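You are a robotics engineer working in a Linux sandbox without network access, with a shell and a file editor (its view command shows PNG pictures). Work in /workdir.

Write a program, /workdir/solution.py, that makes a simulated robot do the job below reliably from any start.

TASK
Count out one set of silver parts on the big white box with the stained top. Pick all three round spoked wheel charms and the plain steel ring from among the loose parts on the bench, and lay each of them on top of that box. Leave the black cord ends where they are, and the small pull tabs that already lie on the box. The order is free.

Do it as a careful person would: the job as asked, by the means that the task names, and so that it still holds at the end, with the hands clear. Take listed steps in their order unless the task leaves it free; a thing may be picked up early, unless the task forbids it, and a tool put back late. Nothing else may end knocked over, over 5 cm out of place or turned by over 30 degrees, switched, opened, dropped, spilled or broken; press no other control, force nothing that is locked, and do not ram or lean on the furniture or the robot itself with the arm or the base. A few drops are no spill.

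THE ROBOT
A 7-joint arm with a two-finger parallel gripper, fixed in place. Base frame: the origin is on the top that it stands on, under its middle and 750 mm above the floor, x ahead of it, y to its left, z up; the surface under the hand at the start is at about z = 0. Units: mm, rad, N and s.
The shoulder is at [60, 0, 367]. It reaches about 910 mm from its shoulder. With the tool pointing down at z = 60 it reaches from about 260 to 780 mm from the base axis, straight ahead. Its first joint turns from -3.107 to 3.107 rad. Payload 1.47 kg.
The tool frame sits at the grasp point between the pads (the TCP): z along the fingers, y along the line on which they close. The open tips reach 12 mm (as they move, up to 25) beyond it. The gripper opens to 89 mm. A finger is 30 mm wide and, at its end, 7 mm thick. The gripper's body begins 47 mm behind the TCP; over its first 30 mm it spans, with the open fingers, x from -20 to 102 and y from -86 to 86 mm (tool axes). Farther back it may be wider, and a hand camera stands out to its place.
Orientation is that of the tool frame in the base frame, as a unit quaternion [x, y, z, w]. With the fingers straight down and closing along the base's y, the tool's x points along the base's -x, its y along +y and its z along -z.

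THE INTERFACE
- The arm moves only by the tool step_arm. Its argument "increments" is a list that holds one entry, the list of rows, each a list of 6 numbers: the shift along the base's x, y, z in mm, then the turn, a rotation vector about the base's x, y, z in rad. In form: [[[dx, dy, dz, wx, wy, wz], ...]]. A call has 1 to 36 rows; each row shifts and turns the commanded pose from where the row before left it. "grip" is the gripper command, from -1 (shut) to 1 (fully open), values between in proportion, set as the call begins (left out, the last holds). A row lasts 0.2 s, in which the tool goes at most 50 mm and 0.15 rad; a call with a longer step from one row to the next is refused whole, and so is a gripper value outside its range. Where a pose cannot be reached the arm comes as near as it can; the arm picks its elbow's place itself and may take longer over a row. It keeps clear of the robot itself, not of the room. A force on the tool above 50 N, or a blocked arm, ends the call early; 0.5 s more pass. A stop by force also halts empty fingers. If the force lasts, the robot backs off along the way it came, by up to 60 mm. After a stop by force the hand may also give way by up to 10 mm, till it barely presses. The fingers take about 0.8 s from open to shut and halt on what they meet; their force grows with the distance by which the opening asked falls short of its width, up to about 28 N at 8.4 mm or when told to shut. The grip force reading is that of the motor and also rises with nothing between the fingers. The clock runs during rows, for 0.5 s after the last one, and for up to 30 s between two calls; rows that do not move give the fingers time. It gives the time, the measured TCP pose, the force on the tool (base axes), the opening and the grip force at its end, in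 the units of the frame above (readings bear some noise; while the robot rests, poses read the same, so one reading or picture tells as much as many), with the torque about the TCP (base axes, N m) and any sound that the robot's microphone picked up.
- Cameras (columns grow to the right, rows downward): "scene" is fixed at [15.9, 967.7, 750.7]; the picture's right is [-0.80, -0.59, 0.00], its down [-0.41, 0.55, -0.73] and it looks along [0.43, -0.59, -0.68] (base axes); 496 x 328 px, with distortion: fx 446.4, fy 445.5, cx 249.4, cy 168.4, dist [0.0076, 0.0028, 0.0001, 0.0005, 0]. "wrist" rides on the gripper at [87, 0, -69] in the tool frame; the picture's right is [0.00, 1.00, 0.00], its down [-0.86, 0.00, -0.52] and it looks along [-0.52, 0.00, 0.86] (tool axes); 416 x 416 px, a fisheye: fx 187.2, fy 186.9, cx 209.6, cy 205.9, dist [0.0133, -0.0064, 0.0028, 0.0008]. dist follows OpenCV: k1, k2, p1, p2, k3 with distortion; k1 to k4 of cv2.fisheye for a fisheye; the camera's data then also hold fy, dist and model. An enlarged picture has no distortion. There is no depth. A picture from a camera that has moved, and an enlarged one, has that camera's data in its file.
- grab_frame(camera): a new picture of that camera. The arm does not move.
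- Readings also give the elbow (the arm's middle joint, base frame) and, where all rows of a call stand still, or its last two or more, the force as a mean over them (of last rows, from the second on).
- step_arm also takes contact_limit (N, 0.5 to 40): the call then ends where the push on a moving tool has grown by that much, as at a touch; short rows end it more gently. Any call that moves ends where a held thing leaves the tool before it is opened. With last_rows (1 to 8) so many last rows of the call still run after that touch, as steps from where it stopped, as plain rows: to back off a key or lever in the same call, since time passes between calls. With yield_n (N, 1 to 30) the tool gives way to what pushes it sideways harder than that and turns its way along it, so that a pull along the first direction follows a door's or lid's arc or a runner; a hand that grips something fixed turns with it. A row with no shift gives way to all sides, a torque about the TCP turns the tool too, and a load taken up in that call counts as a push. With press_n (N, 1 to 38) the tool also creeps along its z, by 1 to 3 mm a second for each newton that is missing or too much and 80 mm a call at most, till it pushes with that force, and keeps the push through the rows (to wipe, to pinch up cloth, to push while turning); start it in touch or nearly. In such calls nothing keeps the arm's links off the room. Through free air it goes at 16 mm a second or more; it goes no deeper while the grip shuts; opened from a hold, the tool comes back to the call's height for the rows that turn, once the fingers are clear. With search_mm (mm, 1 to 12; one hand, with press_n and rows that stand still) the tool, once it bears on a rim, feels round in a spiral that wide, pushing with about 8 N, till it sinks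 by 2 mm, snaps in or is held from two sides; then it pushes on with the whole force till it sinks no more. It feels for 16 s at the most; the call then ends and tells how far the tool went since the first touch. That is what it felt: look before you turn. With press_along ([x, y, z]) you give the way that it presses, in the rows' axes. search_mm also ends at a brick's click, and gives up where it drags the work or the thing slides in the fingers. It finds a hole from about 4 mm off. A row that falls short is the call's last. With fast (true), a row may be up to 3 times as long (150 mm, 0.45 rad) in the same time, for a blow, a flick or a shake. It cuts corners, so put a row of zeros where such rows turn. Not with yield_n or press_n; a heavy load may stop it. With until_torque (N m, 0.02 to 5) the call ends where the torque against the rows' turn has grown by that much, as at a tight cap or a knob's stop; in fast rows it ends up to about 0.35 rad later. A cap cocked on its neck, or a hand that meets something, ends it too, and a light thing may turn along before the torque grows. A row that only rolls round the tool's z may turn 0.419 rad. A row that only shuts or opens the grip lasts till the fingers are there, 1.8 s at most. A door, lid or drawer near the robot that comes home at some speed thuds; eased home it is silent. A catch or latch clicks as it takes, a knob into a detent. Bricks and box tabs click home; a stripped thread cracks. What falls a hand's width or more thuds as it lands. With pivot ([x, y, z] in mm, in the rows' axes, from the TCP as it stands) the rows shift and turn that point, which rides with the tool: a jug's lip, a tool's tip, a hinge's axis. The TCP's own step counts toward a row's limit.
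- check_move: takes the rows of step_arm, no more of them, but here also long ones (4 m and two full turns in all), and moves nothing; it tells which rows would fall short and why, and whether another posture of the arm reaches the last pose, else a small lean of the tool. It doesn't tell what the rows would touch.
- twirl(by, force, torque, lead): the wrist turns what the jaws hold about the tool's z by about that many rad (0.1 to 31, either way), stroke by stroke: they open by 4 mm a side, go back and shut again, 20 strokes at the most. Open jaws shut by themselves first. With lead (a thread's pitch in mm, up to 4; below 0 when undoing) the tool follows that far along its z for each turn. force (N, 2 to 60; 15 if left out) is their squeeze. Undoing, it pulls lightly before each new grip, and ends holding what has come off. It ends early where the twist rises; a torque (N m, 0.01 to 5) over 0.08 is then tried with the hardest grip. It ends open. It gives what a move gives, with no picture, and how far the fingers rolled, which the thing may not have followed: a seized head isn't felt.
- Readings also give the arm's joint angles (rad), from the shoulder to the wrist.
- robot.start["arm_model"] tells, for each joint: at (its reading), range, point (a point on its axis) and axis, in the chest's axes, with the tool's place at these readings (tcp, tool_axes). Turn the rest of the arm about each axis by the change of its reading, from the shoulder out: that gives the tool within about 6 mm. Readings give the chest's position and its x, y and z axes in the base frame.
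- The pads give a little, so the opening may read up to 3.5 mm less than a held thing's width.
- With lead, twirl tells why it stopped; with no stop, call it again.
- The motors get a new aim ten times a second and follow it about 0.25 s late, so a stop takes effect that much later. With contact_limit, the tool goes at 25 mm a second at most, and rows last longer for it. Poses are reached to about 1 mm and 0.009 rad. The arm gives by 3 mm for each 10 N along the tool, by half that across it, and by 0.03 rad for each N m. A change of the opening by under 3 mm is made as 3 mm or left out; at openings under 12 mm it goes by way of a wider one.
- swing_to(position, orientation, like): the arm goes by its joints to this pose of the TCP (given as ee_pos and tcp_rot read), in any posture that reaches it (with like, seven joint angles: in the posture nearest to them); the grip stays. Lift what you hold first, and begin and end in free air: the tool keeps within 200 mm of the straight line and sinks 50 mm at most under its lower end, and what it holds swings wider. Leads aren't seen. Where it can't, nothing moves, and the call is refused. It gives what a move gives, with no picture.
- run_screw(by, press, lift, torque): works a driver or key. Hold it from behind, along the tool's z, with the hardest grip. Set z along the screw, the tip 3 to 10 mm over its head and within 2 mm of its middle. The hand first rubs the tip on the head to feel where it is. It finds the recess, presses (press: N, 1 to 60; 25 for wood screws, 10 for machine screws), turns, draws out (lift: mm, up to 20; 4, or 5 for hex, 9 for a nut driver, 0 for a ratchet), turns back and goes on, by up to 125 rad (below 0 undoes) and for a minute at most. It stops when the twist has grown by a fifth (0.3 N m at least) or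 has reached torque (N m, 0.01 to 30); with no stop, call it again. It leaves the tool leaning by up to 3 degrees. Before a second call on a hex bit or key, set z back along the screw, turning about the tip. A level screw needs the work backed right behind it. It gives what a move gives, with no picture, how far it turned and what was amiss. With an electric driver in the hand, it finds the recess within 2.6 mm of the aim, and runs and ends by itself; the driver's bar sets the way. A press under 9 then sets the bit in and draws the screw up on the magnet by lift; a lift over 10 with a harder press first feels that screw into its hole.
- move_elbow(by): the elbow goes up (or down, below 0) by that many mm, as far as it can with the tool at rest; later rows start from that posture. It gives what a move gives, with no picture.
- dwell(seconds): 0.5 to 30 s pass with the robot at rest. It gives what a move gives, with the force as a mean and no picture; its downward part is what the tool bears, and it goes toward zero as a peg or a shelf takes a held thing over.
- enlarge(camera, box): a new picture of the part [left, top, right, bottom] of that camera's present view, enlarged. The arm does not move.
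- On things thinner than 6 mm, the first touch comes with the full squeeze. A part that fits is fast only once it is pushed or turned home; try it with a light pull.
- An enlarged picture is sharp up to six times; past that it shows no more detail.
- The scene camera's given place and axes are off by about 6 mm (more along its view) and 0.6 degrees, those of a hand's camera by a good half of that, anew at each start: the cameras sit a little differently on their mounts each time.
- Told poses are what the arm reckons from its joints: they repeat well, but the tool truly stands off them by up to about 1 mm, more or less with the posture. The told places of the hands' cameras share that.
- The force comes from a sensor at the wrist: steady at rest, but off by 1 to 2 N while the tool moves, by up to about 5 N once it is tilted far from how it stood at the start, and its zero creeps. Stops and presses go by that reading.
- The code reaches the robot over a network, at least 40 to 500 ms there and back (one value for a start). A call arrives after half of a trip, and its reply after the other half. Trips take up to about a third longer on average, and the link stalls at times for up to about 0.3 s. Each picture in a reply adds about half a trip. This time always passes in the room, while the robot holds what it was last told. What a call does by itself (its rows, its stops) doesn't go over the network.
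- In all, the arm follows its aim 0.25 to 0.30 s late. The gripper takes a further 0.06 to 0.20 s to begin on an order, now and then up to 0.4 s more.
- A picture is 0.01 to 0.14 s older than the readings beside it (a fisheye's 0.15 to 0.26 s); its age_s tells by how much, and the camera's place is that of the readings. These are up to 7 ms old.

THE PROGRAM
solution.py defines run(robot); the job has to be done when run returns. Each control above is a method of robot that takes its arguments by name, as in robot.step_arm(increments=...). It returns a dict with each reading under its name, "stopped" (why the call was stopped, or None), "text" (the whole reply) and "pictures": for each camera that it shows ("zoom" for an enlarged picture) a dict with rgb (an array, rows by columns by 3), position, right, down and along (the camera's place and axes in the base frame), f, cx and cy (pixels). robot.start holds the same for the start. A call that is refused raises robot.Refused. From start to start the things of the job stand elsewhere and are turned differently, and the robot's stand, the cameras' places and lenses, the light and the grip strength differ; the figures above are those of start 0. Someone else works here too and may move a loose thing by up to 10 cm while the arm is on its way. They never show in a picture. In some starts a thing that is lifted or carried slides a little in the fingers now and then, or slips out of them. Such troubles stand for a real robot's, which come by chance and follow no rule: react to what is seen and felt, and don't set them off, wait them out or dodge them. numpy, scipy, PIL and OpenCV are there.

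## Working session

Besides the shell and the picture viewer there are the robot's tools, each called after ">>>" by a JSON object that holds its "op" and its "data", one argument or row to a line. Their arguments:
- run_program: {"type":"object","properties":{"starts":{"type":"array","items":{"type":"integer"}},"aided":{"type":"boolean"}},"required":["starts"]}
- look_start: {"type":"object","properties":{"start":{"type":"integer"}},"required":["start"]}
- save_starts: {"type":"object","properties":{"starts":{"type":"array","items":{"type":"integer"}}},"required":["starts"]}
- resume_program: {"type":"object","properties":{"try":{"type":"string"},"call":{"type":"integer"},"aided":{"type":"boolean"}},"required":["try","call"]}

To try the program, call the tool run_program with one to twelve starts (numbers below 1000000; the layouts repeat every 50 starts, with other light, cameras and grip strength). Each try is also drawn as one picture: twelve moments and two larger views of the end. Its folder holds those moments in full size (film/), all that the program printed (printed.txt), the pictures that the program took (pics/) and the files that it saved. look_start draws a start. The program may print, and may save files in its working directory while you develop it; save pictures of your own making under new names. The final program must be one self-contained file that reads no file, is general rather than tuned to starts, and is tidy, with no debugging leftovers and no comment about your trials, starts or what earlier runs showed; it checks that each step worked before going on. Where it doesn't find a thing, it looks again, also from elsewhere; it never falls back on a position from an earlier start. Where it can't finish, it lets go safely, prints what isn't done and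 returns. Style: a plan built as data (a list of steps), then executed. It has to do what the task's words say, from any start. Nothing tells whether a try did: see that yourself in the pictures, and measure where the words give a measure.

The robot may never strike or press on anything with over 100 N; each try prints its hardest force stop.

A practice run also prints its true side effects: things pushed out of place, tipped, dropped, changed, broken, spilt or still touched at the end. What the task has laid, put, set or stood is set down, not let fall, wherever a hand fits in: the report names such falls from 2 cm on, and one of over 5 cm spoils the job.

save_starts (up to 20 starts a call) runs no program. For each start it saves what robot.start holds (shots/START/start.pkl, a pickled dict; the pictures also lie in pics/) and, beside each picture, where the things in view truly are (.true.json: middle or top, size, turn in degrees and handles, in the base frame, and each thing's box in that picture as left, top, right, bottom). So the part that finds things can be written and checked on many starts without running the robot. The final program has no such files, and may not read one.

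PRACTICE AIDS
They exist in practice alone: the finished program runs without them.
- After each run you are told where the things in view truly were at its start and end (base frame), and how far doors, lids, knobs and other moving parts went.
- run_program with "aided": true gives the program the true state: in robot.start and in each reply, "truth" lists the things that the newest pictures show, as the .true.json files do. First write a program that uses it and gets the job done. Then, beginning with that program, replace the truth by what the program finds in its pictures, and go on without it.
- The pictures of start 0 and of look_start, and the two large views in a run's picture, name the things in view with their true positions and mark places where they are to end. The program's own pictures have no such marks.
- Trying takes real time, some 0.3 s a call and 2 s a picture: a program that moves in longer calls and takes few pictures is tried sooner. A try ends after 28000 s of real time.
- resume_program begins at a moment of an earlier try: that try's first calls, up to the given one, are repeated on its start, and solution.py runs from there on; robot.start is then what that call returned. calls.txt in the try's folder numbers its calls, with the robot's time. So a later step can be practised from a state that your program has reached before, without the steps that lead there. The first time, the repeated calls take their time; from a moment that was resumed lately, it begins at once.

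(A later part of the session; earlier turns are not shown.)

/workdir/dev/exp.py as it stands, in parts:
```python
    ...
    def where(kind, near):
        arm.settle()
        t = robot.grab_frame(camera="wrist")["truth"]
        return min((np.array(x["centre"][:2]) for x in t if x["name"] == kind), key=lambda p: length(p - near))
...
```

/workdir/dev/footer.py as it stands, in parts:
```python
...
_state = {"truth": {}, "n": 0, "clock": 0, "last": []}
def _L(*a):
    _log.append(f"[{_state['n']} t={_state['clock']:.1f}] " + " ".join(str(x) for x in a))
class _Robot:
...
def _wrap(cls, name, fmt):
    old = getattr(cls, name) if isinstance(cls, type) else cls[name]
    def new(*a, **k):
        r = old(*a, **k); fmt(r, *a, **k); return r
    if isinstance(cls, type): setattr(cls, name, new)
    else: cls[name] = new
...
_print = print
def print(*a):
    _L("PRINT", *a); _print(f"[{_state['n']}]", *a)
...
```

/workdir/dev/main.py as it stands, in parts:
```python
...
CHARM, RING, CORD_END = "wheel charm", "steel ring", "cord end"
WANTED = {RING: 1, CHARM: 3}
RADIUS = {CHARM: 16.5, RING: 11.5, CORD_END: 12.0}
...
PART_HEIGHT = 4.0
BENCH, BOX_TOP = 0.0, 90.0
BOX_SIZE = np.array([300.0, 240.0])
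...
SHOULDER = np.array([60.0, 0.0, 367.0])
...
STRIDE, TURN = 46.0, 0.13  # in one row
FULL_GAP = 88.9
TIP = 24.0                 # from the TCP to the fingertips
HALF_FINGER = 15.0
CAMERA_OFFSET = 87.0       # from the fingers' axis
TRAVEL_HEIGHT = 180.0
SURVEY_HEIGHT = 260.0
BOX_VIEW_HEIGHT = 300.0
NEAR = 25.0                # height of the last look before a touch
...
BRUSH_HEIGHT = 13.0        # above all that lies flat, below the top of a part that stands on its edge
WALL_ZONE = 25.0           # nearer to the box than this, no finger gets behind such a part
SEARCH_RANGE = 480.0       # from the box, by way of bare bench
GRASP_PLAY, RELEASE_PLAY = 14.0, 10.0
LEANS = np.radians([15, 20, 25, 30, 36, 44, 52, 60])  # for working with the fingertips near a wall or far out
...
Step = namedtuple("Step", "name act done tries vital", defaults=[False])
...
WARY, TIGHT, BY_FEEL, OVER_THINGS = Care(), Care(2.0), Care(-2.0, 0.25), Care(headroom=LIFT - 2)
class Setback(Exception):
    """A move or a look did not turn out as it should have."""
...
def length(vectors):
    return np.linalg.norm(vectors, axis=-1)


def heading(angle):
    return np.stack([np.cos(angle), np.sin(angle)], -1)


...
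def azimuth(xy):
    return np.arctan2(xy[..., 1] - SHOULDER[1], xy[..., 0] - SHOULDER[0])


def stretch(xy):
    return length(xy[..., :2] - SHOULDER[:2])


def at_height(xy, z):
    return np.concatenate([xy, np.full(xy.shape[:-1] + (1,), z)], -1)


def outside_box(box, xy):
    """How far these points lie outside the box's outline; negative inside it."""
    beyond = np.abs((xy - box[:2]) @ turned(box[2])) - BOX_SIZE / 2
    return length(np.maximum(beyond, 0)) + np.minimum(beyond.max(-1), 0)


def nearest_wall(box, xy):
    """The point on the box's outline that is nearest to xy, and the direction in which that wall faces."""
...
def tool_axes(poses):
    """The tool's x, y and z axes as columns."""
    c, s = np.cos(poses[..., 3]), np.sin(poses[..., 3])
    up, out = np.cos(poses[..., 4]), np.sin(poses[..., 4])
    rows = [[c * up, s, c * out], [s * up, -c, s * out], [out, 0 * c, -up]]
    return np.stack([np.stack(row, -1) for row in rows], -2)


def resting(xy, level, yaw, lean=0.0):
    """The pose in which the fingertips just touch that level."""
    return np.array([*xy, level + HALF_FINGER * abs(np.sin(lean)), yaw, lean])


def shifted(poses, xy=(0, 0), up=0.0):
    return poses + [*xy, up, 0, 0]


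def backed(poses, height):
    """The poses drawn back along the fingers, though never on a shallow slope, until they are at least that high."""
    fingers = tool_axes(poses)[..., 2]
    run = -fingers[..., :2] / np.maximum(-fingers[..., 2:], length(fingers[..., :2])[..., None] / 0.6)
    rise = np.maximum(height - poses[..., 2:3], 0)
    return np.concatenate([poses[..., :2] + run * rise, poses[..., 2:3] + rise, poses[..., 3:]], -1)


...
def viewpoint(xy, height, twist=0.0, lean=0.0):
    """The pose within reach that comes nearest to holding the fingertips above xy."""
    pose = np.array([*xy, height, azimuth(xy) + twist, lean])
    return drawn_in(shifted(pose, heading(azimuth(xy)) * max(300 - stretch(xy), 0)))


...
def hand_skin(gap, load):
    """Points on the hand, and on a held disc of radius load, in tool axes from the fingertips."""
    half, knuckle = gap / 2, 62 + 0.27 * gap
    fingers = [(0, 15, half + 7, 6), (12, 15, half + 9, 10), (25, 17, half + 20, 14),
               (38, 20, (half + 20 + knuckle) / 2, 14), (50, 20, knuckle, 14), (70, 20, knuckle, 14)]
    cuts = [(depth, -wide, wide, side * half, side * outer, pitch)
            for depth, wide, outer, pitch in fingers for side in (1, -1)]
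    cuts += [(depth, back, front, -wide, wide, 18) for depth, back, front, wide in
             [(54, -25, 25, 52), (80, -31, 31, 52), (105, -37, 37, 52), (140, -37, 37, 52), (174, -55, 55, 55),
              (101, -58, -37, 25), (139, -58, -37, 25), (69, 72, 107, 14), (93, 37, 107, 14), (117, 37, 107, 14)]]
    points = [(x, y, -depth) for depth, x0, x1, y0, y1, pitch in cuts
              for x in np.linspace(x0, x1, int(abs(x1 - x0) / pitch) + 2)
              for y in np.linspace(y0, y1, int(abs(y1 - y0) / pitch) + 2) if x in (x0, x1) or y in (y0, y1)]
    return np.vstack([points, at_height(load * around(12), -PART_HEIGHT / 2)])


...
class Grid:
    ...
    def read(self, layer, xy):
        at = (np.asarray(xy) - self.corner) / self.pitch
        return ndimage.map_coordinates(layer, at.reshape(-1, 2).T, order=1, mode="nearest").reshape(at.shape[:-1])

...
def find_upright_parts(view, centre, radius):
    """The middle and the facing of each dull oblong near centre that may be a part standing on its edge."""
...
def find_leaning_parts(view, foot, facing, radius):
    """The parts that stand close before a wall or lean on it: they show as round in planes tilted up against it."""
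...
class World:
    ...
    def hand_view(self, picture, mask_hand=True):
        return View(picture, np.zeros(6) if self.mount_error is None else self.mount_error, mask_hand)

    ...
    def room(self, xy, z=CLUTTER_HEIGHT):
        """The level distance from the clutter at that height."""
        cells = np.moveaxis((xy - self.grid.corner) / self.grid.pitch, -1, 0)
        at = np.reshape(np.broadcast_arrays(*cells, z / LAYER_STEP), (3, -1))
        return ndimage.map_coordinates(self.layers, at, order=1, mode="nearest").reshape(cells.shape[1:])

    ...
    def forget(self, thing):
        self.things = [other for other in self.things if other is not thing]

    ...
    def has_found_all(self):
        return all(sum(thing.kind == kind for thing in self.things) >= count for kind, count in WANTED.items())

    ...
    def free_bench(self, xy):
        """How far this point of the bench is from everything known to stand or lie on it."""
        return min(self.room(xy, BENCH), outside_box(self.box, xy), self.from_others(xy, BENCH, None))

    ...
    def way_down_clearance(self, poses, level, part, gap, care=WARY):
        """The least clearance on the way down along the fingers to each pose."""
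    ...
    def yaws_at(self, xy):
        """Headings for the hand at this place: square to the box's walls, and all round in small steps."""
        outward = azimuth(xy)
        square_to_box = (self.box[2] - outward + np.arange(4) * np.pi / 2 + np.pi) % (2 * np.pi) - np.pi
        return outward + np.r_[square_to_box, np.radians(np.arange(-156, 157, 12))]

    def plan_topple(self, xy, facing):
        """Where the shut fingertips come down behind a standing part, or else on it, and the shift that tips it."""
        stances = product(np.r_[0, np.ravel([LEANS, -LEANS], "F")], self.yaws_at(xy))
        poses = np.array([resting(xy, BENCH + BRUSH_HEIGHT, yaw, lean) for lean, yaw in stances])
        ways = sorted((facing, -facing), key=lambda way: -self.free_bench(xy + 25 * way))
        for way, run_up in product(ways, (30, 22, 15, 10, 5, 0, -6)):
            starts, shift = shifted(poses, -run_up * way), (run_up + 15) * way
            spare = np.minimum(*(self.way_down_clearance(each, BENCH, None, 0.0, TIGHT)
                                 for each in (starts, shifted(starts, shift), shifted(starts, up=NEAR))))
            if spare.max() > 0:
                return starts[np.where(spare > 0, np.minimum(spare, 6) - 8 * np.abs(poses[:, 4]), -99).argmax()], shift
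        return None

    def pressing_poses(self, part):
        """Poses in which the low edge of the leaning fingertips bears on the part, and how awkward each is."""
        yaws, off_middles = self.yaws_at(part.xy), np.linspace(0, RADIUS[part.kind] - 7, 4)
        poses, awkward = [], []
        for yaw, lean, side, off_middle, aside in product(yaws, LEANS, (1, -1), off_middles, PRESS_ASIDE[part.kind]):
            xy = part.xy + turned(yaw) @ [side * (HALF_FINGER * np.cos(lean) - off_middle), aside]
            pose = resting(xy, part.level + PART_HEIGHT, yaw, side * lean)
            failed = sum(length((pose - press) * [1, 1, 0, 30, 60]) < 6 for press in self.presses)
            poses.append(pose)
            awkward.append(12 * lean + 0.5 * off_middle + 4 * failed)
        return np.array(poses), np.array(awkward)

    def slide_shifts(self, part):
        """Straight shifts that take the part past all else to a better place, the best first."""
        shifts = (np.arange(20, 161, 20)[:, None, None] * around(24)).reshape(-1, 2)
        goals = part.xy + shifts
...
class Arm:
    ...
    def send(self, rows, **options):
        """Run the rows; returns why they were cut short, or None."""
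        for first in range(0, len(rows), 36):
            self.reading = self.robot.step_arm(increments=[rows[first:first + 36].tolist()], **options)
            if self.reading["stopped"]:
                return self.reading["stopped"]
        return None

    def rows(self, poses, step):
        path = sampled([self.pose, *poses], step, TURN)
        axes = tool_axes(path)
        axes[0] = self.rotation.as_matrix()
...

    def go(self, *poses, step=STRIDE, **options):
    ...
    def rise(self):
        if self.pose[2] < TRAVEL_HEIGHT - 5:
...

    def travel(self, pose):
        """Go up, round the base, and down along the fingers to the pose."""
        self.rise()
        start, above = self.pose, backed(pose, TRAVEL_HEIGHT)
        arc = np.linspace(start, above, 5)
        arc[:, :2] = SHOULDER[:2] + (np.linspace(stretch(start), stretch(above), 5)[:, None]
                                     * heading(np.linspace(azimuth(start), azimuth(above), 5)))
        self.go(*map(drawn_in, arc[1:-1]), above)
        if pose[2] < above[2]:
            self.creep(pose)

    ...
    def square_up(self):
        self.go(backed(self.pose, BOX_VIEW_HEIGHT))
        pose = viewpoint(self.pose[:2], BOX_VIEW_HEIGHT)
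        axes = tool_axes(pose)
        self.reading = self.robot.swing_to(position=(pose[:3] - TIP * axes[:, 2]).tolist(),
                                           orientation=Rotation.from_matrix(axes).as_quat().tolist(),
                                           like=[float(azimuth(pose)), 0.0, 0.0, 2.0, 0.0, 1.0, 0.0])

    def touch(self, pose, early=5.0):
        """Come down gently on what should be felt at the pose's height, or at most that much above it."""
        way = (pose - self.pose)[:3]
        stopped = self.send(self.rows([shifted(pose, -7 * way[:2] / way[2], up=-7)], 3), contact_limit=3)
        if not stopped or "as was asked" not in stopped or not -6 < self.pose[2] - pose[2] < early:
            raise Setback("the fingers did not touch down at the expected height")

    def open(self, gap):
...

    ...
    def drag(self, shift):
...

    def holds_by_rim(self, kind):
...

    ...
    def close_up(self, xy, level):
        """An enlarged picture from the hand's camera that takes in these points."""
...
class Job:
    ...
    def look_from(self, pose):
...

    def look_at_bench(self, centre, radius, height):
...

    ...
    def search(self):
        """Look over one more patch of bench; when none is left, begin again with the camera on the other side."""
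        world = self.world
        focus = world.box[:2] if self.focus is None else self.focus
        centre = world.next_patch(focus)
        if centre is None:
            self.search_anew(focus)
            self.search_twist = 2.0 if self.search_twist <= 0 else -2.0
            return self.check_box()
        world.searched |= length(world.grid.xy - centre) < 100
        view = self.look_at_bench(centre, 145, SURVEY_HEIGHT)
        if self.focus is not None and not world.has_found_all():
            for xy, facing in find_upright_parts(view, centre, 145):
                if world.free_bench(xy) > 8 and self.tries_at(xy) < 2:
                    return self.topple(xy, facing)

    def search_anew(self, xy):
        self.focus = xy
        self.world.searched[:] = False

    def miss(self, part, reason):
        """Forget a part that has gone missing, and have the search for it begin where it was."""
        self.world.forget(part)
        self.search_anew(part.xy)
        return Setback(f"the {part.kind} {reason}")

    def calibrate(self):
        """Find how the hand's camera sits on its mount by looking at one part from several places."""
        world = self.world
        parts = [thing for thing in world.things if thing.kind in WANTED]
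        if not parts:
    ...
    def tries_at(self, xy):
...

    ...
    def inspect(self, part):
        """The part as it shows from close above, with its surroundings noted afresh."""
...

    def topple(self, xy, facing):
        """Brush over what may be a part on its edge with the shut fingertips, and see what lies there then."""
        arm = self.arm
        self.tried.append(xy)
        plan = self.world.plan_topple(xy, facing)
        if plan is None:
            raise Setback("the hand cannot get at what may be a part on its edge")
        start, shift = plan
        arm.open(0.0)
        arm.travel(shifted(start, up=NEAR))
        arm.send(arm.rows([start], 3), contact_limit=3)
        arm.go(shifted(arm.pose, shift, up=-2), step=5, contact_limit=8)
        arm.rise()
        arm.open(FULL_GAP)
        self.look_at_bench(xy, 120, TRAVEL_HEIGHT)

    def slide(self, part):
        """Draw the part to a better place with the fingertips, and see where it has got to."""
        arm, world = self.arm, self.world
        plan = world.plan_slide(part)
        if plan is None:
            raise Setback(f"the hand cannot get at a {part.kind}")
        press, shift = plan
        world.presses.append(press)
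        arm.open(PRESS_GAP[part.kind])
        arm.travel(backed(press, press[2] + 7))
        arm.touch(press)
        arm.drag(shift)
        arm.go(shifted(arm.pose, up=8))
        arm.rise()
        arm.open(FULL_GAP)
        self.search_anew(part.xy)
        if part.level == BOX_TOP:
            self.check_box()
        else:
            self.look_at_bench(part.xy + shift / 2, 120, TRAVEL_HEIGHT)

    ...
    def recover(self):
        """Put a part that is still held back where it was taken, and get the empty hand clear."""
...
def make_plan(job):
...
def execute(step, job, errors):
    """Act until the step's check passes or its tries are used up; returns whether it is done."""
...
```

```bash
cd /workdir && cp dev/main_v8.py solution.py && md5sum solution.py && diff dev/main_v8.py dev/main.py; cat dev/footer.py dev/h_stand.py dev/h_resume.py dev/mk.sh; ls runs
```

```text
2960d6659072b26620161e0403eca839  solution.py
7a8
> from copy import copy
43a45
> WALL_ZONE = 25.0           # nearer to the box than this, no finger gets behind such a part
45a48
> LEANS = np.radians([15, 20, 25, 30, 36, 44, 52, 60])  # for working with the fingertips near a wall or far out
97a101,109
> def nearest_wall(box, xy):
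>     """The point on the box's outline that is nearest to xy, and the direction in which that wall faces."""
>     offset = (xy - box[:2]) @ turned(box[2])
>     side = (np.abs(offset) - BOX_SIZE / 2).argmax()
>     shares = (offset / (BOX_SIZE / 2)).clip(-1, 1)
>     shares[side] = np.sign(shares[side])
>     return box_points(box, shares), shares[side] * turned(box[2])[:, side]
> 
> 
213a226,231
>     def swung(self, pivot, turn):
>         """The same picture as if its camera had been swung about the pivot by that rotation vector."""
>         view, rotation = copy(self), Rotation.from_rotvec(turn).as_matrix()
>         view.place, view.axes = pivot + rotation @ (self.place - pivot), rotation @ self.axes
>         return view
> 
340a359,369
> def find_leaning_parts(view, foot, facing, radius):
>     """The parts that stand close before a wall or lean on it: they show as round in planes tilted up against it."""
>     pivot, parts = at_height(foot + 10 * facing, BRUSH_HEIGHT), []
>     for tilt in np.radians([50, 70, 90]):
>         square_on = view.swung(pivot, tilt * np.cross(at_height(facing, 0.0), [0, 0, 1]))
>         for part in find_parts(square_on, pivot[:2], radius, pivot[2] - PART_HEIGHT / 2):
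>             xy = view.on_level(square_on.local(at_height(part.xy, pivot[2])), RADIUS[part.kind] * np.sin(tilt))
>             parts.append(part._replace(xy=xy, level=BENCH))
>     return [part for part in distinct(parts) if -4 < (part.xy - foot) @ facing < WALL_ZONE]
> 
> 
447c476,478
<         self.bare = np.any(masks, 0)
---
>         under_parts = [length(grid.xy - part.xy) < RADIUS[part.kind] + 2
>                        for part in self.things if part.level == BENCH and part.kind in WANTED]
>         self.bare = np.any(masks + under_parts, 0)
625a657,662
>     def yaws_at(self, xy):
>         """Headings for the hand at this place: square to the box's walls, and all round in small steps."""
>         outward = azimuth(xy)
>         square_to_box = (self.box[2] - outward + np.arange(4) * np.pi / 2 + np.pi) % (2 * np.pi) - np.pi
>         return outward + np.r_[square_to_box, np.radians(np.arange(-156, 157, 12))]
> 
627,628c664,665
<         """The two poses between which the shut fingers tip a standing part towards free bench, or None."""
<         stances = list(product((0.0, 0.3, -0.3, 0.55, -0.55), azimuth(xy) + np.radians(np.arange(-150, 151, 15))))
---
>         """Where the shut fingertips come down behind a standing part, or else on it, and the shift that tips it."""
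>         stances = product(np.r_[0, np.ravel([LEANS, -LEANS], "F")], self.yaws_at(xy))
630,632c667,671
<         for way in sorted((facing, -facing), key=lambda way: -self.free_bench(xy + 25 * way)):
<             starts, ends = shifted(poses, -30 * way), shifted(poses, 2 * way)
<             spare = np.minimum(*(self.way_down_clearance(each, BENCH, None, 0.0) for each in (starts, ends)))
---
>         ways = sorted((facing, -facing), key=lambda way: -self.free_bench(xy + 25 * way))
>         for way, run_up in product(ways, (30, 22, 15, 10, 5, 0, -6)):
>             starts, shift = shifted(poses, -run_up * way), (run_up + 15) * way
>             spare = np.minimum(*(self.way_down_clearance(each, BENCH, None, 0.0, TIGHT)
>                                  for each in (starts, shifted(starts, shift), shifted(starts, up=NEAR))))
634c673
<                 return starts[(spare > 0).argmax()], ends[(spare > 0).argmax()]
---
>                 return starts[np.where(spare > 0, np.minimum(spare, 6) - 8 * np.abs(poses[:, 4]), -99).argmax()], shift
639,643c678
<         outward = azimuth(part.xy)
<         square_to_box = (self.box[2] - outward + np.arange(4) * np.pi / 2 + np.pi) % (2 * np.pi) - np.pi
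<         yaws = outward + np.r_[square_to_box, np.radians(np.arange(-156, 157, 12))]
<         leans = np.radians([15, 20, 25, 30, 36, 44, 52, 60])
<         off_middles = np.linspace(0, RADIUS[part.kind] - 7, 4)
---
>         yaws, off_middles = self.yaws_at(part.xy), np.linspace(0, RADIUS[part.kind] - 7, 4)
645c680
<         for yaw, lean, side, off_middle, aside in product(yaws, leans, (1, -1), off_middles, PRESS_ASIDE[part.kind]):
---
>         for yaw, lean, side, off_middle, aside in product(yaws, LEANS, (1, -1), off_middles, PRESS_ASIDE[part.kind]):
956a992
>         start, shift = plan
958,959c994,996
<         arm.travel(plan[0])
<         arm.creep(plan[1])
---
>         arm.travel(shifted(start, up=NEAR))
>         arm.send(arm.rows([start], 3), contact_limit=3)
>         arm.go(shifted(arm.pose, shift, up=-2), step=5, contact_limit=8)


# ---- practice logging
import time as _time, pickle as _pickle, traceback as _tb
np.set_printoptions(precision=2, suppress=True, linewidth=170)
_log = []
_state = {"truth": {}, "n": 0, "clock": 0, "last": []}
def _L(*a):
    _log.append(f"[{_state['n']} t={_state['clock']:.1f}] " + " ".join(str(x) for x in a))
class _Robot:
    def __init__(s, r): s.r = r; s.start = r.start; s.Refused = r.Refused; s.note(r.start)
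    def note(s, rep):
        _state["clock"] = rep.get("clock", _state["clock"])
        for t in rep.get("truth", []) or []:
            if "box top" in t["name"]: _state["box"] = t
        j = rep.get("joint angles")
        if j and abs(j[2]) > 1.2 and abs(j[2] - _state.get("j3", 0)) > 0.1: _L("POSTURE", j, rep["elbow"], rep["ee_pos"])
        if j: _state["j3"] = j[2]
        if rep.get("truth"): _state["last"] = rep["truth"]
        if "heard" in rep.get("text", ""): _L("HEARD", [l for l in rep["text"].splitlines() if "heard" in l])
    def __getattr__(s, k):
        def f(**kw):
            rep = getattr(s.r, k)(**kw); _state["n"] += 1; s.note(rep); return rep
        return f
def _err(xy, name):
    c = [np.array(t["centre"][:2]) - xy for t in _state["last"] if t["name"] == name and "centre" in t]
    return min(c, key=length).round(1) if c else None
def _wrap(cls, name, fmt):
    old = getattr(cls, name) if isinstance(cls, type) else cls[name]
    def new(*a, **k):
        r = old(*a, **k); fmt(r, *a, **k); return r
    if isinstance(cls, type): setattr(cls, name, new)
    else: cls[name] = new
def _things(w, level):
    return " ".join(f"{t.kind[:2]}({t.xy[0]:.0f},{t.xy[1]:.0f})" + (f"s{t.score:.2f}e{_err(t.xy, t.kind)}" if t.kind != CORD_END else "") for t in w.things if t.level == level)
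_wrap(Arm, "send", lambda r, a, rows, **k: (r or "contact_limit" in k or k.get("press_n") and len(rows) > 3) and _L("send", len(rows), k, "->", a.pose, "gap", a.reading["finger_gap"], "F", a.reading["force"], (r or "")[:60]))
_wrap(World, "note_bench", lambda r, w, v, c, rad: _L("bench", c, rad, _things(w, BENCH)))
_wrap(World, "note_box_top", lambda r, w, v: _L("box", w.box, (w.box[:2] - _state["box"]["top"][:2]) if "box" in _state else "", _things(w, BOX_TOP), "tabs", len(w.tabs)))
_wrap(World, "plan_lay", lambda r, w, p: _L("lay", r))
_wrap(World, "plan_grasp", lambda r, w, p, y: _L("grasp", p.kind, r))
_wrap(World, "plan_topple", lambda r, w, *a: _L("TOPPLE", a, r))
_wrap(World, "plan_slide", lambda r, w, p: _L("SLIDE", r))
_wrap(World, "plan_carry", lambda r, w, *a: _L("route", [q.round(1).tolist() for q in r]))
_wrap(globals(), "fit_mount", lambda r, s: _L("mount", r[0][:3], np.degrees(r[0][3:]), round(r[1], 2), len(s)))
_wrap(globals(), "fit_box", lambda r, v, g: r is None and _L("BOX FIT FAILED", g))
_wrap(globals(), "spot_box", lambda r, v, c, rad: (r is None or rad > 500) and _L("SPOT", r, rad))
_wrap(globals(), "find_parts", lambda r, v, c, rad, l: rad < 30 and _L("near", [(t.kind[:2], (t.xy - c).round(1).tolist(), round(t.score, 2), str(_err(t.xy, t.kind))) for t in r]))
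_go = Arm.go
def _go_logged(a, *poses, **k):
    try:
        return _go(a, *poses, **k)
    except Setback as e:
        _L("GO FAILED to", poses[-1], "at", a.pose, "az", azimuth(a.pose), "wrist", length(wrist_place(poses[-1]) - SHOULDER), "J", a.reading["joint angles"], "elbow", a.reading["elbow"], a.reading["text"].splitlines()[0][:300])
        raise
Arm.go = _go_logged
_print = print
def print(*a):
    _L("PRINT", *a); _print(f"[{_state['n']}]", *a)
_run = run
def run(robot):
    try:
        _run(_Robot(robot))
    except Exception:
        _L(_tb.format_exc()); _print(_tb.format_exc()[-900:])
    _print("calls", _state["n"], "clock", _state["clock"], "slides", sum("SLIDE" in l for l in _log))
    open("log.txt", "w").write("\n".join(_log) + "\n")

def true_charms(robot):
    r = robot.grab_frame(camera="scene")
    return [(t["centre"], t["yaw"], t["tilt"]) for t in r.get("truth", []) if t["name"] == CHARM]
def stand(job, part, xy, yaw):
    arm, W = job.arm, job.world
    part = job.inspect(part)
    lg, lr = np.radians(62), np.radians(-28)
    yaws = azimuth(part.xy) + np.radians(np.arange(-120, 121, 10))
    poses = np.array([resting(part.xy + 15 * np.cos(lg) * heading(y), BENCH, y, lg) for y in yaws])
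    sp = W.way_down_clearance(poses, BENCH, part, 47.0)
    if sp.max() <= 0: return None
    g = poses[np.where(sp > 0, np.minimum(sp, 8) - np.abs(yaws - azimuth(part.xy)), -99).argmax()]
    for yaw in yaw + np.array([0, .25, -.25, .5, -.5, .75, -.75, 1., -1.]):
        rel = np.array([*(xy + 14 * np.cos(lr) * heading(yaw)), 16.5 - 14 * np.sin(-lr), yaw, lr])
        if W.way_down_clearance(rel[None], BENCH, part, 40.0, TIGHT)[0] > 0: break
    else: return None
    arm.open(47.0); arm.travel(backed(g, g[2] + 10)); arm.touch(g)
    arm.send(np.zeros((3, 6)), press_n=3, press_along=[0, 0, -1]); arm.send(np.zeros((5, 6)), press_n=3, press_along=[0, 0, -1], grip=-1)
    if not arm.holds_by_rim(CHARM): _print("missed"); return job.recover()
    arm.go(shifted(arm.pose, up=20), step=10); W.forget(part)
    arm.travel(shifted(rel, up=10)); arm.send(arm.rows([shifted(rel, up=-3)], 2), contact_limit=2)
    arm.open(42.0); arm.go(backed(arm.pose, 50), step=6); arm.rise(); arm.open(FULL_GAP)
    return True
_topple = Job.topple
def _topple_logged(job, xy, facing):
    near = lambda: [c for c in true_charms(job.arm.robot) if length(np.array(c[0][:2]) - xy) < 70]
    before = near(); plan = job.world.plan_topple(xy, facing)
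    try:
        _topple(job, xy, facing)
    finally:
        _print("topple", xy.round(), "wall", outside_box(job.world.box, xy).round(), plan and (round(length(plan[1]) - 15), round(np.degrees(plan[0][4])), plan[1].round().tolist()), before, "->", near())
Job.topple = _topple_logged
def run(robot):
    robot = _Robot(robot)
    try:
        job = Job(robot); W = job.world; plan = make_plan(job); errors = (Setback, robot.Refused)
        for step in plan[:4]: execute(step, job, errors)
        rng = np.random.default_rng(int(abs(robot.start["pictures"]["wrist"]["rgb"].astype(int).sum())) % 100000)
        normals = heading(W.box[2] + np.arange(4) * np.pi / 2); halves = np.tile(BOX_SIZE / 2, 2)
        k = np.argmax([min(W.room(W.box[:2] + n * (h + 100), BENCH), 100) - stretch(W.box[:2] + n * h) / 10 for n, h in zip(normals, halves)])
        n, h, w = normals[k], halves[k], halves[(k + 1) % 4]; t = np.array([-n[1], n[0]]); t *= np.sign(t @ (W.box[:2] - SHOULDER[:2]))
        last = None
        for a in (0.1, -0.3, -0.7):
            for part in sorted([p for p in W.things if p.kind == CHARM and p.level == BENCH], key=lambda p: -stretch(p.xy)):
                d = rng.uniform(*DIST); xy = W.box[:2] + n * (h + d) + a * w * t
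                yaw = azimuth(xy) + (np.arctan2(n[1], n[0]) + rng.uniform(-0.3, 0.3) - azimuth(xy) + np.pi) % (2 * np.pi) - np.pi
                try:
                    if stand(job, part, xy, yaw): last = xy; _print("stood", xy.round(), round(d)); break
                except errors as e:
                    _print("stand:", e); job.recover()
        _print("standing:", true_charms(robot))
        job.search_anew(W.box[:2] if last is None else last)
        for step in plan[4:]:
            if not execute(step._replace(tries=min(step.tries, 14)), job, errors): print("Not done:", step.name); break
    except Exception:
        _L(_tb.format_exc()); _print(_tb.format_exc()[-900:])
    open("log.txt", "w").write("\n".join(_log) + "\n")
DIST = 17, 50

_topple = Job.topple
def _topple_logged(job, *a):
    _state["k"] = _state.get("k", 0) + 1
    _L("TRUE", [t for t in _state["last"] if t["name"] in WANTED])
    _pickle.dump((job.world.__dict__ | {"things": [tuple(t) for t in job.world.things], "grid": None}, a), open(f"world{_state['k']}.pkl", "wb"))
    return _topple(job, *a)
Job.topple = _topple_logged
def run(robot):
    r = _Robot(robot)
    if "wrist" not in (robot.start.get("pictures") or {}) or robot.start.get("clock", 1) > 0:
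        s = dict(robot.dwell(seconds=3.0)); s["pictures"] = robot.grab_frame(camera="wrist")["pictures"]; r.start = s
        a = Arm(r); a.rise(); a.open(FULL_GAP); a.go(backed(a.pose, 280))
        s = dict(robot.dwell(seconds=0.5)); s["pictures"] = robot.grab_frame(camera="wrist")["pictures"]; r.start = s
    try:
        job = Job(r); job.focus = np.array(FOCUS)
        for step in make_plan(job):
            if step.name == "find the parts": step = step._replace(tries=1)
            if not execute(step._replace(tries=min(step.tries, TRIES)), job, (Setback, robot.Refused)):
                print("Not done:", step.name)
    except Exception:
        _L(_tb.format_exc()); _print(_tb.format_exc()[-900:])
    open("log.txt", "w").write("\n".join(_log) + "\n")
FOCUS, TRIES = (420., 290.), 5
cat /workdir/dev/main.py /workdir/dev/footer.py > /workdir/solution.py
002_start1
003_start0
004_start6
005_start4
005_start6
006_start11
006_start14
006_start4
006_start8
007_start11
007_start61
008_start14
009_start1
009_start13
009_start19
009_start2
009_start53
009_start55
009_start7
009_start9
010_start1
010_start2
011_start1
012_start11
012_start15
012_start4
012_start8
013_start4
014_start11
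015_start11
016_start11
017_start11
018_start11
019_start0
019_start10
019_start12
019_start3
019_start5
019_start6
019_start7
019_start9
020_start11
020_start13
020_start14
020_start16
020_start17
020_start18
020_start3
020_start9
021_start13
022_start13
022_start16
022_start17
022_start19
023_start16
024_start51
024_start52
024_start54
024_start55
024_start57
024_start58
024_start61
024_start63
024_start65
024_start66
024_start67
024_start68
025_start54
026_start104
026_start107
026_start111
026_start114
026_start117
026_start16
026_start17
026_start18
026_start5
026_start54
026_start57
026_start58
027_start3
027_start9
028_start20
028_start21
028_start22
028_start23
028_start24
028_start25
028_start26
028_start27
028_start28
028_start29
029_start23
030_start23
031_start23
032_start23
033_start7
034_start14
035_start23
036_start30
036_start31
036_start32
036_start33
036_start34
036_start35
036_start36
036_start37
036_start38
036_start39
037_start40
037_start41
037_start42
037_start43
037_start44
037_start45
037_start46
037_start47
037_start48
037_start49
038_start40
039_start40
040_start40
041_start200
041_start201
041_start202
041_start203
041_start204
041_start205
041_start206
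041_start207
041_start208
041_start209
041_start210
041_start211
042_start41
042_start8
043_start8
044_start42
044_start45
044_start48
044_start49
044_start5
```

```bash
cd /workdir && for d in runs/042_* runs/044_*; do echo "== $d"; cut -c1-330 $d/printed.txt; done; cat dev/t40.py; cat dev/t44.py
```

```text
== runs/042_start41
no release
no release
no release
no release
stood [597. 417.] 21
stood [553. 364.] 11
standing: [([288.0, 315.0, 2.0], 117.0, 0), ([553.0, 364.0, 16.0], 36.0, 90), ([594.0, 416.0, 16.0], 42.0, 90)]
topple [595. 418.] wall 23.0 (10, 44, [-17.0, 18.0]) [([553.0, 364.0, 16.0], 36.0, 90), ([594.0, 416.0, 16.0], 42.0, 90)] -> [([553.0, 364.0, 16.0], 36.0, 90), ([598.0, 412.0, 2.0], 114.0, 0)]
topple [122. 639.] wall 513.0 (30, 0, [19.0, 41.0]) [] -> []
[335] Not done: lay wheel charm 3 of 3 on the box
== runs/042_start8
no grasp
no release
no release
no grasp
stand: stopped in row 15: the held thing left the tool; the commanded pose is now the measured one
no release
no grasp
stood [544. 372.] 23
standing: [([546.0, 376.0, 16.0], -129.0, 90), ([477.0, 482.0, 2.0], -166.0, 0), ([407.0, 252.0, 2.0], -103.0, 180)]
topple [546. 376.] wall 25.0 (15, 60, [-23.0, 19.0]) [([546.0, 376.0, 16.0], -129.0, 90)] -> [([533.0, 386.0, 2.0], 159.0, 180)]
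[228] lay wheel charm 3 of 3 on the box: the hand cannot get at a wheel charm
[234] lay wheel charm 3 of 3 on the box: the hand cannot get at a wheel charm
[240] lay wheel charm 3 of 3 on the box: the hand cannot get at a wheel charm
[246] lay wheel charm 3 of 3 on the box: the hand cannot get at a wheel charm
[252] lay wheel charm 3 of 3 on the box: the hand cannot get at a wheel charm
[266] Not done: lay wheel charm 3 of 3 on the box
== runs/044_start42
stood [607. 420.] 19
stood [543. 402.] 49
stood [507. 353.] 36
standing: [([543.0, 403.0, 16.0], 34.0, 90), ([604.0, 416.0, 16.0], 56.0, 90), ([507.0, 351.0, 16.0], 40.0, 90)]
topple [508. 353.] wall 35.0 (22, 60, [-25.0, 27.0]) [([543.0, 403.0, 16.0], 34.0, 90), ([507.0, 351.0, 16.0], 40.0, 90)] -> [([543.0, 403.0, 16.0], 34.0, 90), ([496.0, 364.0, 2.0], 76.0, 180)]
topple [544. 405.] wall 50.0 (30, 15, [-26.0, 37.0]) [([543.0, 403.0, 16.0], 34.0, 90), ([604.0, 416.0, 16.0], 56.0, 90)] -> [([534.0, 417.0, 2.0], -2.0, 180), ([604.0, 416.0, 16.0], 56.0, 90)]
topple [605. 420.] wall 21.0 (5, 25, [-14.0, 14.0]) [([604.0, 416.0, 16.0], 56.0, 90)] -> [([611.0, 411.0, 15.0], -2.0, 59)]
topple [482. 287.] wall 18.0 None [] -> []
[283] lay wheel charm 3 of 3 on the box: the hand cannot get at what may be a part on its edge
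topple [ 10. 526.] wall 539.0 (30, 0, [-17.0, 42.0]) [] -> []
[340] Not done: lay wheel charm 3 of 3 on the box
== runs/044_start45
stand: the hand did not get there
stand: the hand did not get there
stand: the hand did not get there
stand: the hand did not get there
stand: the hand did not get there
standing: [([306.0, 329.0, 2.0], 76.0, 0), ([373.0, 308.0, 2.0], -91.0, 0), ([424.0, 525.0, 2.0], 21.0, 0)]
[126] lay wheel charm 1 of 3 on the box: the hand did not get there
[129] lay wheel charm 1 of 3 on the box: the hand did not get there
[132] lay wheel charm 1 of 3 on the box: the hand did not get there
[135] lay wheel charm 1 of 3 on the box: the hand did not get there
[138] lay wheel charm 1 of 3 on the box: the hand did not get there
[141] lay wheel charm 1 of 3 on the box: the hand did not get there
[144] lay wheel charm 1 of 3 on the box: the hand did not get there
[147] lay wheel charm 1 of 3 on the box: the hand did not get there
[150] lay wheel charm 1 of 3 on the box: the hand did not get there
[153] lay wheel charm 1 of 3 on the box: the hand did not get there
[156] lay wheel charm 1 of 3 on the box: the hand did not get there
[159] lay wheel charm 1 of 3 on the box: the hand did not get there
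[162] lay wheel charm 1 of 3 on the box: the hand did not get there
[165] lay wheel charm 1 of 3 on the box: the hand did not get there
[167] Not done: lay wheel charm 1 of 3 on the box
== runs/044_start48
[73] lay steel ring 1 of 1 on the box: stopped in row 15: the held thing left the tool; the commanded pose is now the measured one
topple [ 36. 447.] wall 509.0 (30, 0, [-9.0, 44.0]) [] -> []
stood [516. 675.] 34
missed
stood [496. 556.] 47
standing: [([497.0, 555.0, 16.0], -80.0, 90), ([519.0, 672.0, 16.0], 122.0, 90), ([440.0, 540.0, 2.0], 40.0, 0)]
[280] lay wheel charm 1 of 3 on the box: stopped in row 8: the held thing left the tool; the commanded pose is now the measured one
[293] lay wheel charm 1 of 3 on the box: the wheel charm is no longer where it was
topple [495. 554.] wall 49.0 (30, -30, [-42.0, -16.0]) [([497.0, 555.0, 16.0], -80.0, 90)] -> [([481.0, 552.0, 2.0], -116.0, 180)]
topple [ 47. 250.] wall 558.0 (30, -30, [-37.0, 25.0]) [] -> []
[549] Not done: count 1 steel ring on the box
== runs/044_start49
stood [638. 461.] 28
stood [583. 432.] 43
stood [545. 386.] 34
standing: [([543.0, 385.0, 16.0], 50.0, 90), ([648.0, 456.0, 2.0], 5.0, 0), ([587.0, 437.0, 16.0], 44.0, 90)]
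topple [545. 385.] wall 33.0 (22, 60, [-30.0, 22.0]) [([543.0, 385.0, 16.0], 50.0, 90), ([587.0, 437.0, 16.0], 44.0, 90)] -> [([530.0, 395.0, 2.0], 87.0, 180), ([587.0, 437.0, 16.0], 44.0, 90)]
[196] lay wheel charm 1 of 3 on the box: stopped in row 15: the held thing left the tool; the commanded pose is now the measured one
topple [589. 438.] wall 43.0 (30, 60, [-32.0, 32.0]) [([648.0, 456.0, 2.0], 5.0, 0), ([587.0, 437.0, 16.0], 44.0, 90)] -> [([648.0, 456.0, 2.0], 5.0, 0), ([576.0, 449.0, 2.0], -28.0, 180)]
== runs/044_start5
stand: stopped in row 36: the arm was blocked (forearm on something outside); the commanded pose is now the measured one
stood [639. 460.] 27
stand: stopped in row 1: the arm was blocked (forearm on something outside); the commanded pose is now the measured one
stood [586. 428.] 39
stood [537. 394.] 46
standing: [([637.0, 456.0, 16.0], -116.0, 90), ([534.0, 391.0, 16.0], -121.0, 90), ([584.0, 427.0, 16.0], -121.0, 90)]
topple [536. 391.] wall 45.0 (30, 52, [-40.0, 21.0]) [([534.0, 391.0, 16.0], -121.0, 90), ([584.0, 427.0, 16.0], -121.0, 90)] -> [([520.0, 400.0, 2.0], -85.0, 180), ([584.0, 427.0, 16.0], -121.0, 90)]
topple [586. 427.] wall 38.0 (22, 15, [-32.0, 18.0]) [([637.0, 456.0, 16.0], -116.0, 90), ([584.0, 427.0, 16.0], -121.0, 90)] -> [([637.0, 456.0, 16.0], -116.0, 90), ([570.0, 436.0, 2.0], -50.0, 180)]
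[259] lay wheel charm 2 of 3 on the box: stopped in row 13: the held thing left the tool; the commanded pose is now the measured one
topple [639. 457.] wall 26.0 (10, 60, [-23.0, 11.0]) [([637.0, 456.0, 16.0], -116.0, 90)] -> [([623.0, 463.0, 2.0], -80.0, 180)]
from main import *; from ds import *
import os, time, sys
np.set_printoptions(precision=2,suppress=True,linewidth=170)
def world(run,upto=999):
    log=open(run+'/log.txt').read().splitlines()
    nums=lambda s:np.array([float(x) for x in re.findall(r'-?\d+\.\d*',s)])
    me=nums([l for l in log if '] mount' in l][0].split('mount')[1])[:6]; me[3:]=np.radians(me[3:])
    W=World(); W.mount_error=me; W.box=nums([l for l in log if '] box [' in l][-1].split('box')[1])[:3]
    ps=[pic(f) for f in sorted(glob.glob(run+'/pics/*wrist.png')) if int(os.path.basename(f)[:3])<=upto]
    W.bench_pictures=ps[:-1]; W.map_bench(ps[-1]); return W
def show(run,c,z,first,r=70,maxn=4,step=1):
    W=world(run); ims=[]; c=np.array(c,float)
    for f in sorted(glob.glob(run+'/pics/*zoom.png')):
        n=int(os.path.basename(f)[:3])
        if n<first: continue
        v=W.hand_view(pic(f))
        if not v.shows(at_height(c,z)) or v.place[2]>400: continue
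        up=[(a.round(1),b.round(2)) for a,b in find_upright_parts(v,c,25)]
        print(n,v.place.round(),up,[(p.kind,p.xy.round(),round(p.score,2)) for p in find_parts(v,c,25,0.)])
        g=Grid(c,r,0.5); top,seen=v.from_above(g,z); im=(top*seen[...,None]).clip(0,255).astype(np.uint8)[...,::-1].copy()
        im[np.abs(outside_box(W.box,g.xy))<0.3]=(0,0,255); im[np.abs(W.room(g.xy,0.))<0.3]=(255,0,0); im[np.abs(W.room(g.xy,55.))<0.3]=(0,255,0); im[np.abs(W.room(g.xy,110.))<0.3]=(0,255,255)
        ims.append(im)
    ims=ims[::step][:maxn]
    while len(ims)<maxn: ims.append(ims[0]*0)
    return np.hstack(ims)
if __name__=='__main__':
    a=show('../runs/042_start41',(553,364),13.,280); print()
    b=show('../runs/042_start8',(407,252),2.,250)
    cv2.imwrite('m1.png',np.vstack([a,b]))
from t40 import *
import main,t37
main.WALL_ZONE=40
for run,W,c,first,last in (('044_start48',None,(545,635),95,999),('044_start42',None,(611,411),300,999),('042_start41',None,(553,364),230,999),('037_start40',t37.world(233),(701,517),175,999)):
    run='../runs/'+run; W=W or world(run); c=np.array(c,float); print(run,c); foot,n=nearest_wall(W.box,c); last_place=None
    for f in sorted(glob.glob(run+'/pics/*zoom.png')):
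        k=int(os.path.basename(f)[:3]); v=W.hand_view(pic(f))
        if not first<=k<=last or not v.shows(at_height(c+18*around(4),13.)).all() or v.place[2]>400: continue
        if last_place is not None and length(v.place-last_place)<25: continue
        last_place=v.place; t=time.time()
        r=find_leaning_parts(v,foot,n,130)
        print('  ',k,'angle',round(np.degrees(np.arctan2((v.place[:2]-c)@n,v.place[2]))),[(p.kind[:2],(p.xy-c).round().tolist(),round(p.score,2)) for p in r],round(time.time()-t,1))
```

```bash
cd /workdir && cp dev/main.py dev/main_v8b.py && python - <<'EOF'
import re
p='dev/main.py'; s=open(p).read()

old=s[s.index("    def plan_topple(self, xy, facing):"):s.index("    def pressing_poses(self, part):")]
new='''    def plan_topple(self, xy, facing):
        """Where the shut fingertips come down behind a standing part, and the shift that tips it over, or None."""
        ways = sorted((facing, -facing), key=lambda way: -self.free_bench(xy + 25 * way))
        for way, lean, run_up in product(ways, (0.0, *LEANS), (30, 22, 15, 10)):
            starts = np.array([resting(xy - run_up * way, BENCH + BRUSH_HEIGHT, yaw, side * lean)
                               for yaw, side in product(self.yaws_at(xy), (1, -1))])
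            shift = (run_up + 15) * way
            spare = np.min([self.way_down_clearance(poses, BENCH, None, 0.0, TIGHT)
                            for poses in (starts, shifted(starts, up=NEAR), shifted(starts, shift))], 0)
            if spare.max() > 0:
                return starts[spare.argmax()], shift
        return None

    def plan_pull(self, xy):
        """The pose in which the high edge of the shut fingertips meets the wall above this place, or None."""
        foot, facing = nearest_wall(self.box, xy)
        poses, awkward = [], []
        for yaw, lean, side in product(self.yaws_at(xy), LEANS[1:], (1, -1)):
            askew = abs(heading(yaw + np.pi / 2) @ facing)
            tips = foot + FINGER_END * askew * facing - side * HALF_FINGER * np.cos(lean) * heading(yaw)
            poses.append(resting(tips, BENCH + STANDING_HEIGHT, yaw, side * lean))
            awkward.append(lean + askew)
        poses = np.array(poses)[np.argsort(awkward)]
        for out, down in product((1, PULL / 2, PULL), (0, STANDING_HEIGHT - PART_HEIGHT)):
            poses = poses[self.way_down_clearance(shifted(poses, out * facing, -down), BENCH, None, 0.0, BY_FEEL) > 0]
        return poses[0] if len(poses) else None

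'''
s=s.replace(old,new)

s=s.replace("HALF_FINGER = 15.0\n","HALF_FINGER, FINGER_END = 15.0, 7.0\n")
s=s.replace("fingers = [(0, 15, half + 7, 6),","fingers = [(0, HALF_FINGER, half + FINGER_END, 6),")
s=s.replace("WALL_ZONE = 25.0           # nearer to the box than this, no finger gets behind such a part\n",
"STANDING_HEIGHT = 38.0     # above such a part\nWALL_ZONE = 25.0           # nearer to the box than this, no finger gets behind it\nPULL = 40.0                # how far it is then drawn out from the wall\n")

s=s.replace('''        self.go(backed(self.pose, BOX_VIEW_HEIGHT))
        pose = viewpoint''','''        self.rise()
        self.send(self.rows([backed(self.pose, BOX_VIEW_HEIGHT)], STRIDE))
        pose = viewpoint''')

s=s.replace('''    def touch(self, pose, early=5.0):''','''    def feel(self, pose):
        """Go slowly towards the pose, up to the first light touch if there is one."""
        self.send(self.rows([pose], 2), contact_limit=2.5)

    def touch(self, pose, early=5.0):''')

old=s[s.index("        if self.focus is not None and not world.has_found_all():"):s.index("    def search_anew(self, xy):")]
new='''        if self.focus is not None and not world.has_found_all():
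            for xy, facing in self.upright_parts(view, centre):
                if self.tries_at(xy) < 3:
                    return self.lay_flat(xy, facing)

    def upright_parts(self, view, centre):
        """The middle and facing of what may be parts on their edge; the box's wall is looked at from before it."""
        world = self.world
        foot, facing = nearest_wall(world.box, centre)
        if length(foot - centre) < PATCH:
            stand = foot + 190 * facing
            twist = (np.arctan2(facing[1], facing[0]) - azimuth(stand)) % np.pi - np.pi / 2
            self.look_from(viewpoint(stand, TRAVEL_HEIGHT, twist))
            strip = foot + PATCH * np.outer([1, -1, 1, -1], facing[::-1] * [1, -1]) + np.outer([50, 50, -30, -30], facing)
            wall_view = world.hand_view(self.arm.close_up(strip, BENCH))
            yield from ((part.xy, facing) for part in find_leaning_parts(wall_view, foot, facing, PATCH))
        yield from ((xy, way) for xy, way in find_upright_parts(view, centre, PATCH) if world.free_bench(xy) > 8)

'''
s=s.replace(old,new)
s=s.replace("view = self.look_at_bench(centre, 145, SURVEY_HEIGHT)","view = self.look_at_bench(centre, PATCH, SURVEY_HEIGHT)")
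s=s.replace("SEARCH_RANGE = 480.0 ","PATCH = 145.0              # the radius of bench that one look takes in\nSEARCH_RANGE = 480.0 ")

old=s[s.index("    def topple(self, xy, facing):"):s.index("    def slide(self, part):")]
new='''    def lay_flat(self, xy, facing):
        """Tip over what may be a part on its edge with the shut fingertips, and see what lies there then."""
        arm, world = self.arm, self.world
        self.tried.append(xy)
        pull = world.plan_pull(xy) if outside_box(world.box, xy) < WALL_ZONE else None
        arm.open(0.0)
        if pull is None:
            self.topple(xy, facing)
        else:
            self.pull_out(pull, nearest_wall(world.box, xy)[1])
        arm.rise()
        arm.open(FULL_GAP)
        self.search_anew(xy)
        self.look_at_bench(xy, 120, TRAVEL_HEIGHT)

    def topple(self, xy, facing):
        arm, plan = self.arm, self.world.plan_topple(xy, facing)
        if plan is None:
            raise Setback("the hand cannot get at what may be a part on its edge")
        start, shift = plan
        arm.travel(shifted(start, up=NEAR))
        arm.feel(start)
        arm.go(shifted(arm.pose, shift, up=-2), step=5, contact_limit=8)

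    def pull_out(self, pose, facing):
        """Feel for the wall, come down along it onto the top of the part, and draw that away from it."""
        arm = self.arm
        arm.travel(shifted(pose, 6 * facing))
        arm.feel(shifted(pose, -4 * facing))
        arm.go(shifted(arm.pose, facing))
        arm.feel(shifted(arm.pose, up=PART_HEIGHT - STANDING_HEIGHT))
        arm.drag(PULL * facing)
        arm.go(shifted(arm.pose, up=8))

'''
s=s.replace(old,new)
open(p,'w').write(s)
EOF
cat > dev/h_lean.py <<'EOF'

def true_parts(robot):
    r = robot.grab_frame(camera="scene")
    return [(t["name"][:2], t["centre"], t["yaw"], t["tilt"]) for t in r.get("truth", []) if t["name"] in WANTED]
def stand(job, part, xy, yaw, tilt):
    arm, W = job.arm, job.world
    part = job.inspect(part); R = RADIUS[part.kind]
    lg = np.radians(58); lr = lg - np.radians(tilt)
    yaws = azimuth(part.xy) + np.radians(np.arange(-60, 61, 10))
    poses = np.array([resting(part.xy + 15 * np.cos(lg) * heading(y), BENCH, y, lg) for y in yaws])
    sp = W.way_down_clearance(poses, BENCH, part, 2 * R + 14)
    if sp.max() <= 0: _print("no grasp"); return None
    g = poses[np.where(sp > 0, np.minimum(sp, 8) - 4 * np.abs(yaws - azimuth(part.xy)), -99).argmax()]
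    off = at_height(part.xy, 2.0) - g[:3]; off = tool_axes(g).T @ off
    rel = np.array([0, 0, 0, yaw, lr]); rel[:3] = at_height(xy, R * np.sin(np.radians(tilt)) + 0.5) - tool_axes(rel) @ off
    if W.way_down_clearance(rel[None], BENCH, part, 2 * R + 8, BY_FEEL)[0] <= 0: _print("no release", rel, off); return None
    arm.open(2 * R + 14); arm.travel(backed(g, g[2] + 10)); arm.touch(g)
    arm.send(np.zeros((3, 6)), press_n=3, press_along=[0, 0, -1]); arm.send(np.zeros((5, 6)), press_n=3, press_along=[0, 0, -1], grip=-1)
    if not arm.holds_by_rim(part.kind): _print("missed"); return job.recover()
    arm.go(shifted(arm.pose, up=20), step=10); W.forget(part)
    arm.travel(shifted(rel, up=10)); arm.send(arm.rows([shifted(rel, up=-3)], 2), contact_limit=2)
    arm.open(2 * R + 9); arm.go(backed(arm.pose, 60), step=6); arm.rise(); arm.open(FULL_GAP)
    return True
_lay_flat = Job.lay_flat
def _lay_flat_logged(job, xy, facing):
    near = lambda: [c for c in true_parts(job.arm.robot) if length(np.array(c[1][:2]) - xy) < 60]
    before = near(); plan = job.world.plan_pull(xy) if outside_box(job.world.box, xy) < WALL_ZONE else None
    try:
        _lay_flat(job, xy, facing)
    finally:
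        _print(f"[{_state['n']}] lay_flat", xy.round(), "wall", outside_box(job.world.box, xy).round(), "pull", plan, before, "->", near())
Job.lay_flat = _lay_flat_logged
_wrap(globals(), "find_leaning_parts", lambda r, v, f, n, rad: _L("LEANING", f, v.place, [(t.kind[:2], t.xy.round().tolist(), round(t.score, 2)) for t in r]))
def run(robot):
    robot = _Robot(robot)
    try:
        job = Job(robot); W = job.world; plan = make_plan(job); errors = (Setback, robot.Refused)
        for step in plan[:3]: execute(step, job, errors)
        rng = np.random.default_rng(int(abs(robot.start["pictures"]["wrist"]["rgb"].astype(int).sum())) % 100000)
        normals = heading(W.box[2] + np.arange(4) * np.pi / 2); halves = np.tile(BOX_SIZE / 2, 2)
        k = np.argmax([min(W.room(W.box[:2] + n * (h + 100), BENCH), 100) - stretch(W.box[:2] + n * h) / 10 for n, h in zip(normals, halves)])
        n, h, w = normals[k], halves[k], halves[(k + 1) % 4]; t = np.array([-n[1], n[0]]); t *= np.sign(t @ (W.box[:2] - SHOULDER[:2]))
        last = None
        for a in (0.1, -0.35, -0.8):
            for part in sorted([p for p in W.things if p.kind in WANTED and p.level == BENCH], key=lambda p: (p.kind != RING, -stretch(p.xy))):
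                d = rng.uniform(*DIST); xy = W.box[:2] + n * (h + d) + a * w * t
                yaw = azimuth(xy) + (np.arctan2(n[1], n[0]) - azimuth(xy) + np.pi) % (2 * np.pi) - np.pi
                yaw = np.clip(yaw, azimuth(xy) - 2.78, azimuth(xy) + 2.78)
                try:
                    if stand(job, part, xy, yaw, TILT): last = xy; _print(f"[{_state['n']}] stood", part.kind, xy.round(), round(d)); break
                except errors as e:
                    _print("stand:", e); job.recover()
        _print(f"[{_state['n']}] standing:", true_parts(robot))
        job.search_anew(W.box[:2] if last is None else last)
        for _ in range(8):
            if W.has_found_all(): break
            execute(Step("search", job.search, W.has_found_all, 1), job, errors)
        _print("end:", true_parts(robot))
        if FINISH:
            for step in plan[3:]:
                if not execute(step._replace(tries=min(step.tries, 14)), job, errors): print("Not done:", step.name); break
    except Exception:
        _L(_tb.format_exc()); _print(_tb.format_exc()[-900:])
    open("log.txt", "w").write("\n".join(_log) + "\n")
DIST, TILT, FINISH = (8, 13), 76, False
EOF
cat dev/main.py dev/footer.py dev/h_lean.py > solution.py; python -c "import solution"; awk 'length>120' dev/main.py
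```

```text
            strip = foot + PATCH * np.outer([1, -1, 1, -1], facing[::-1] * [1, -1]) + np.outer([50, 50, -30, -30], facing)
```

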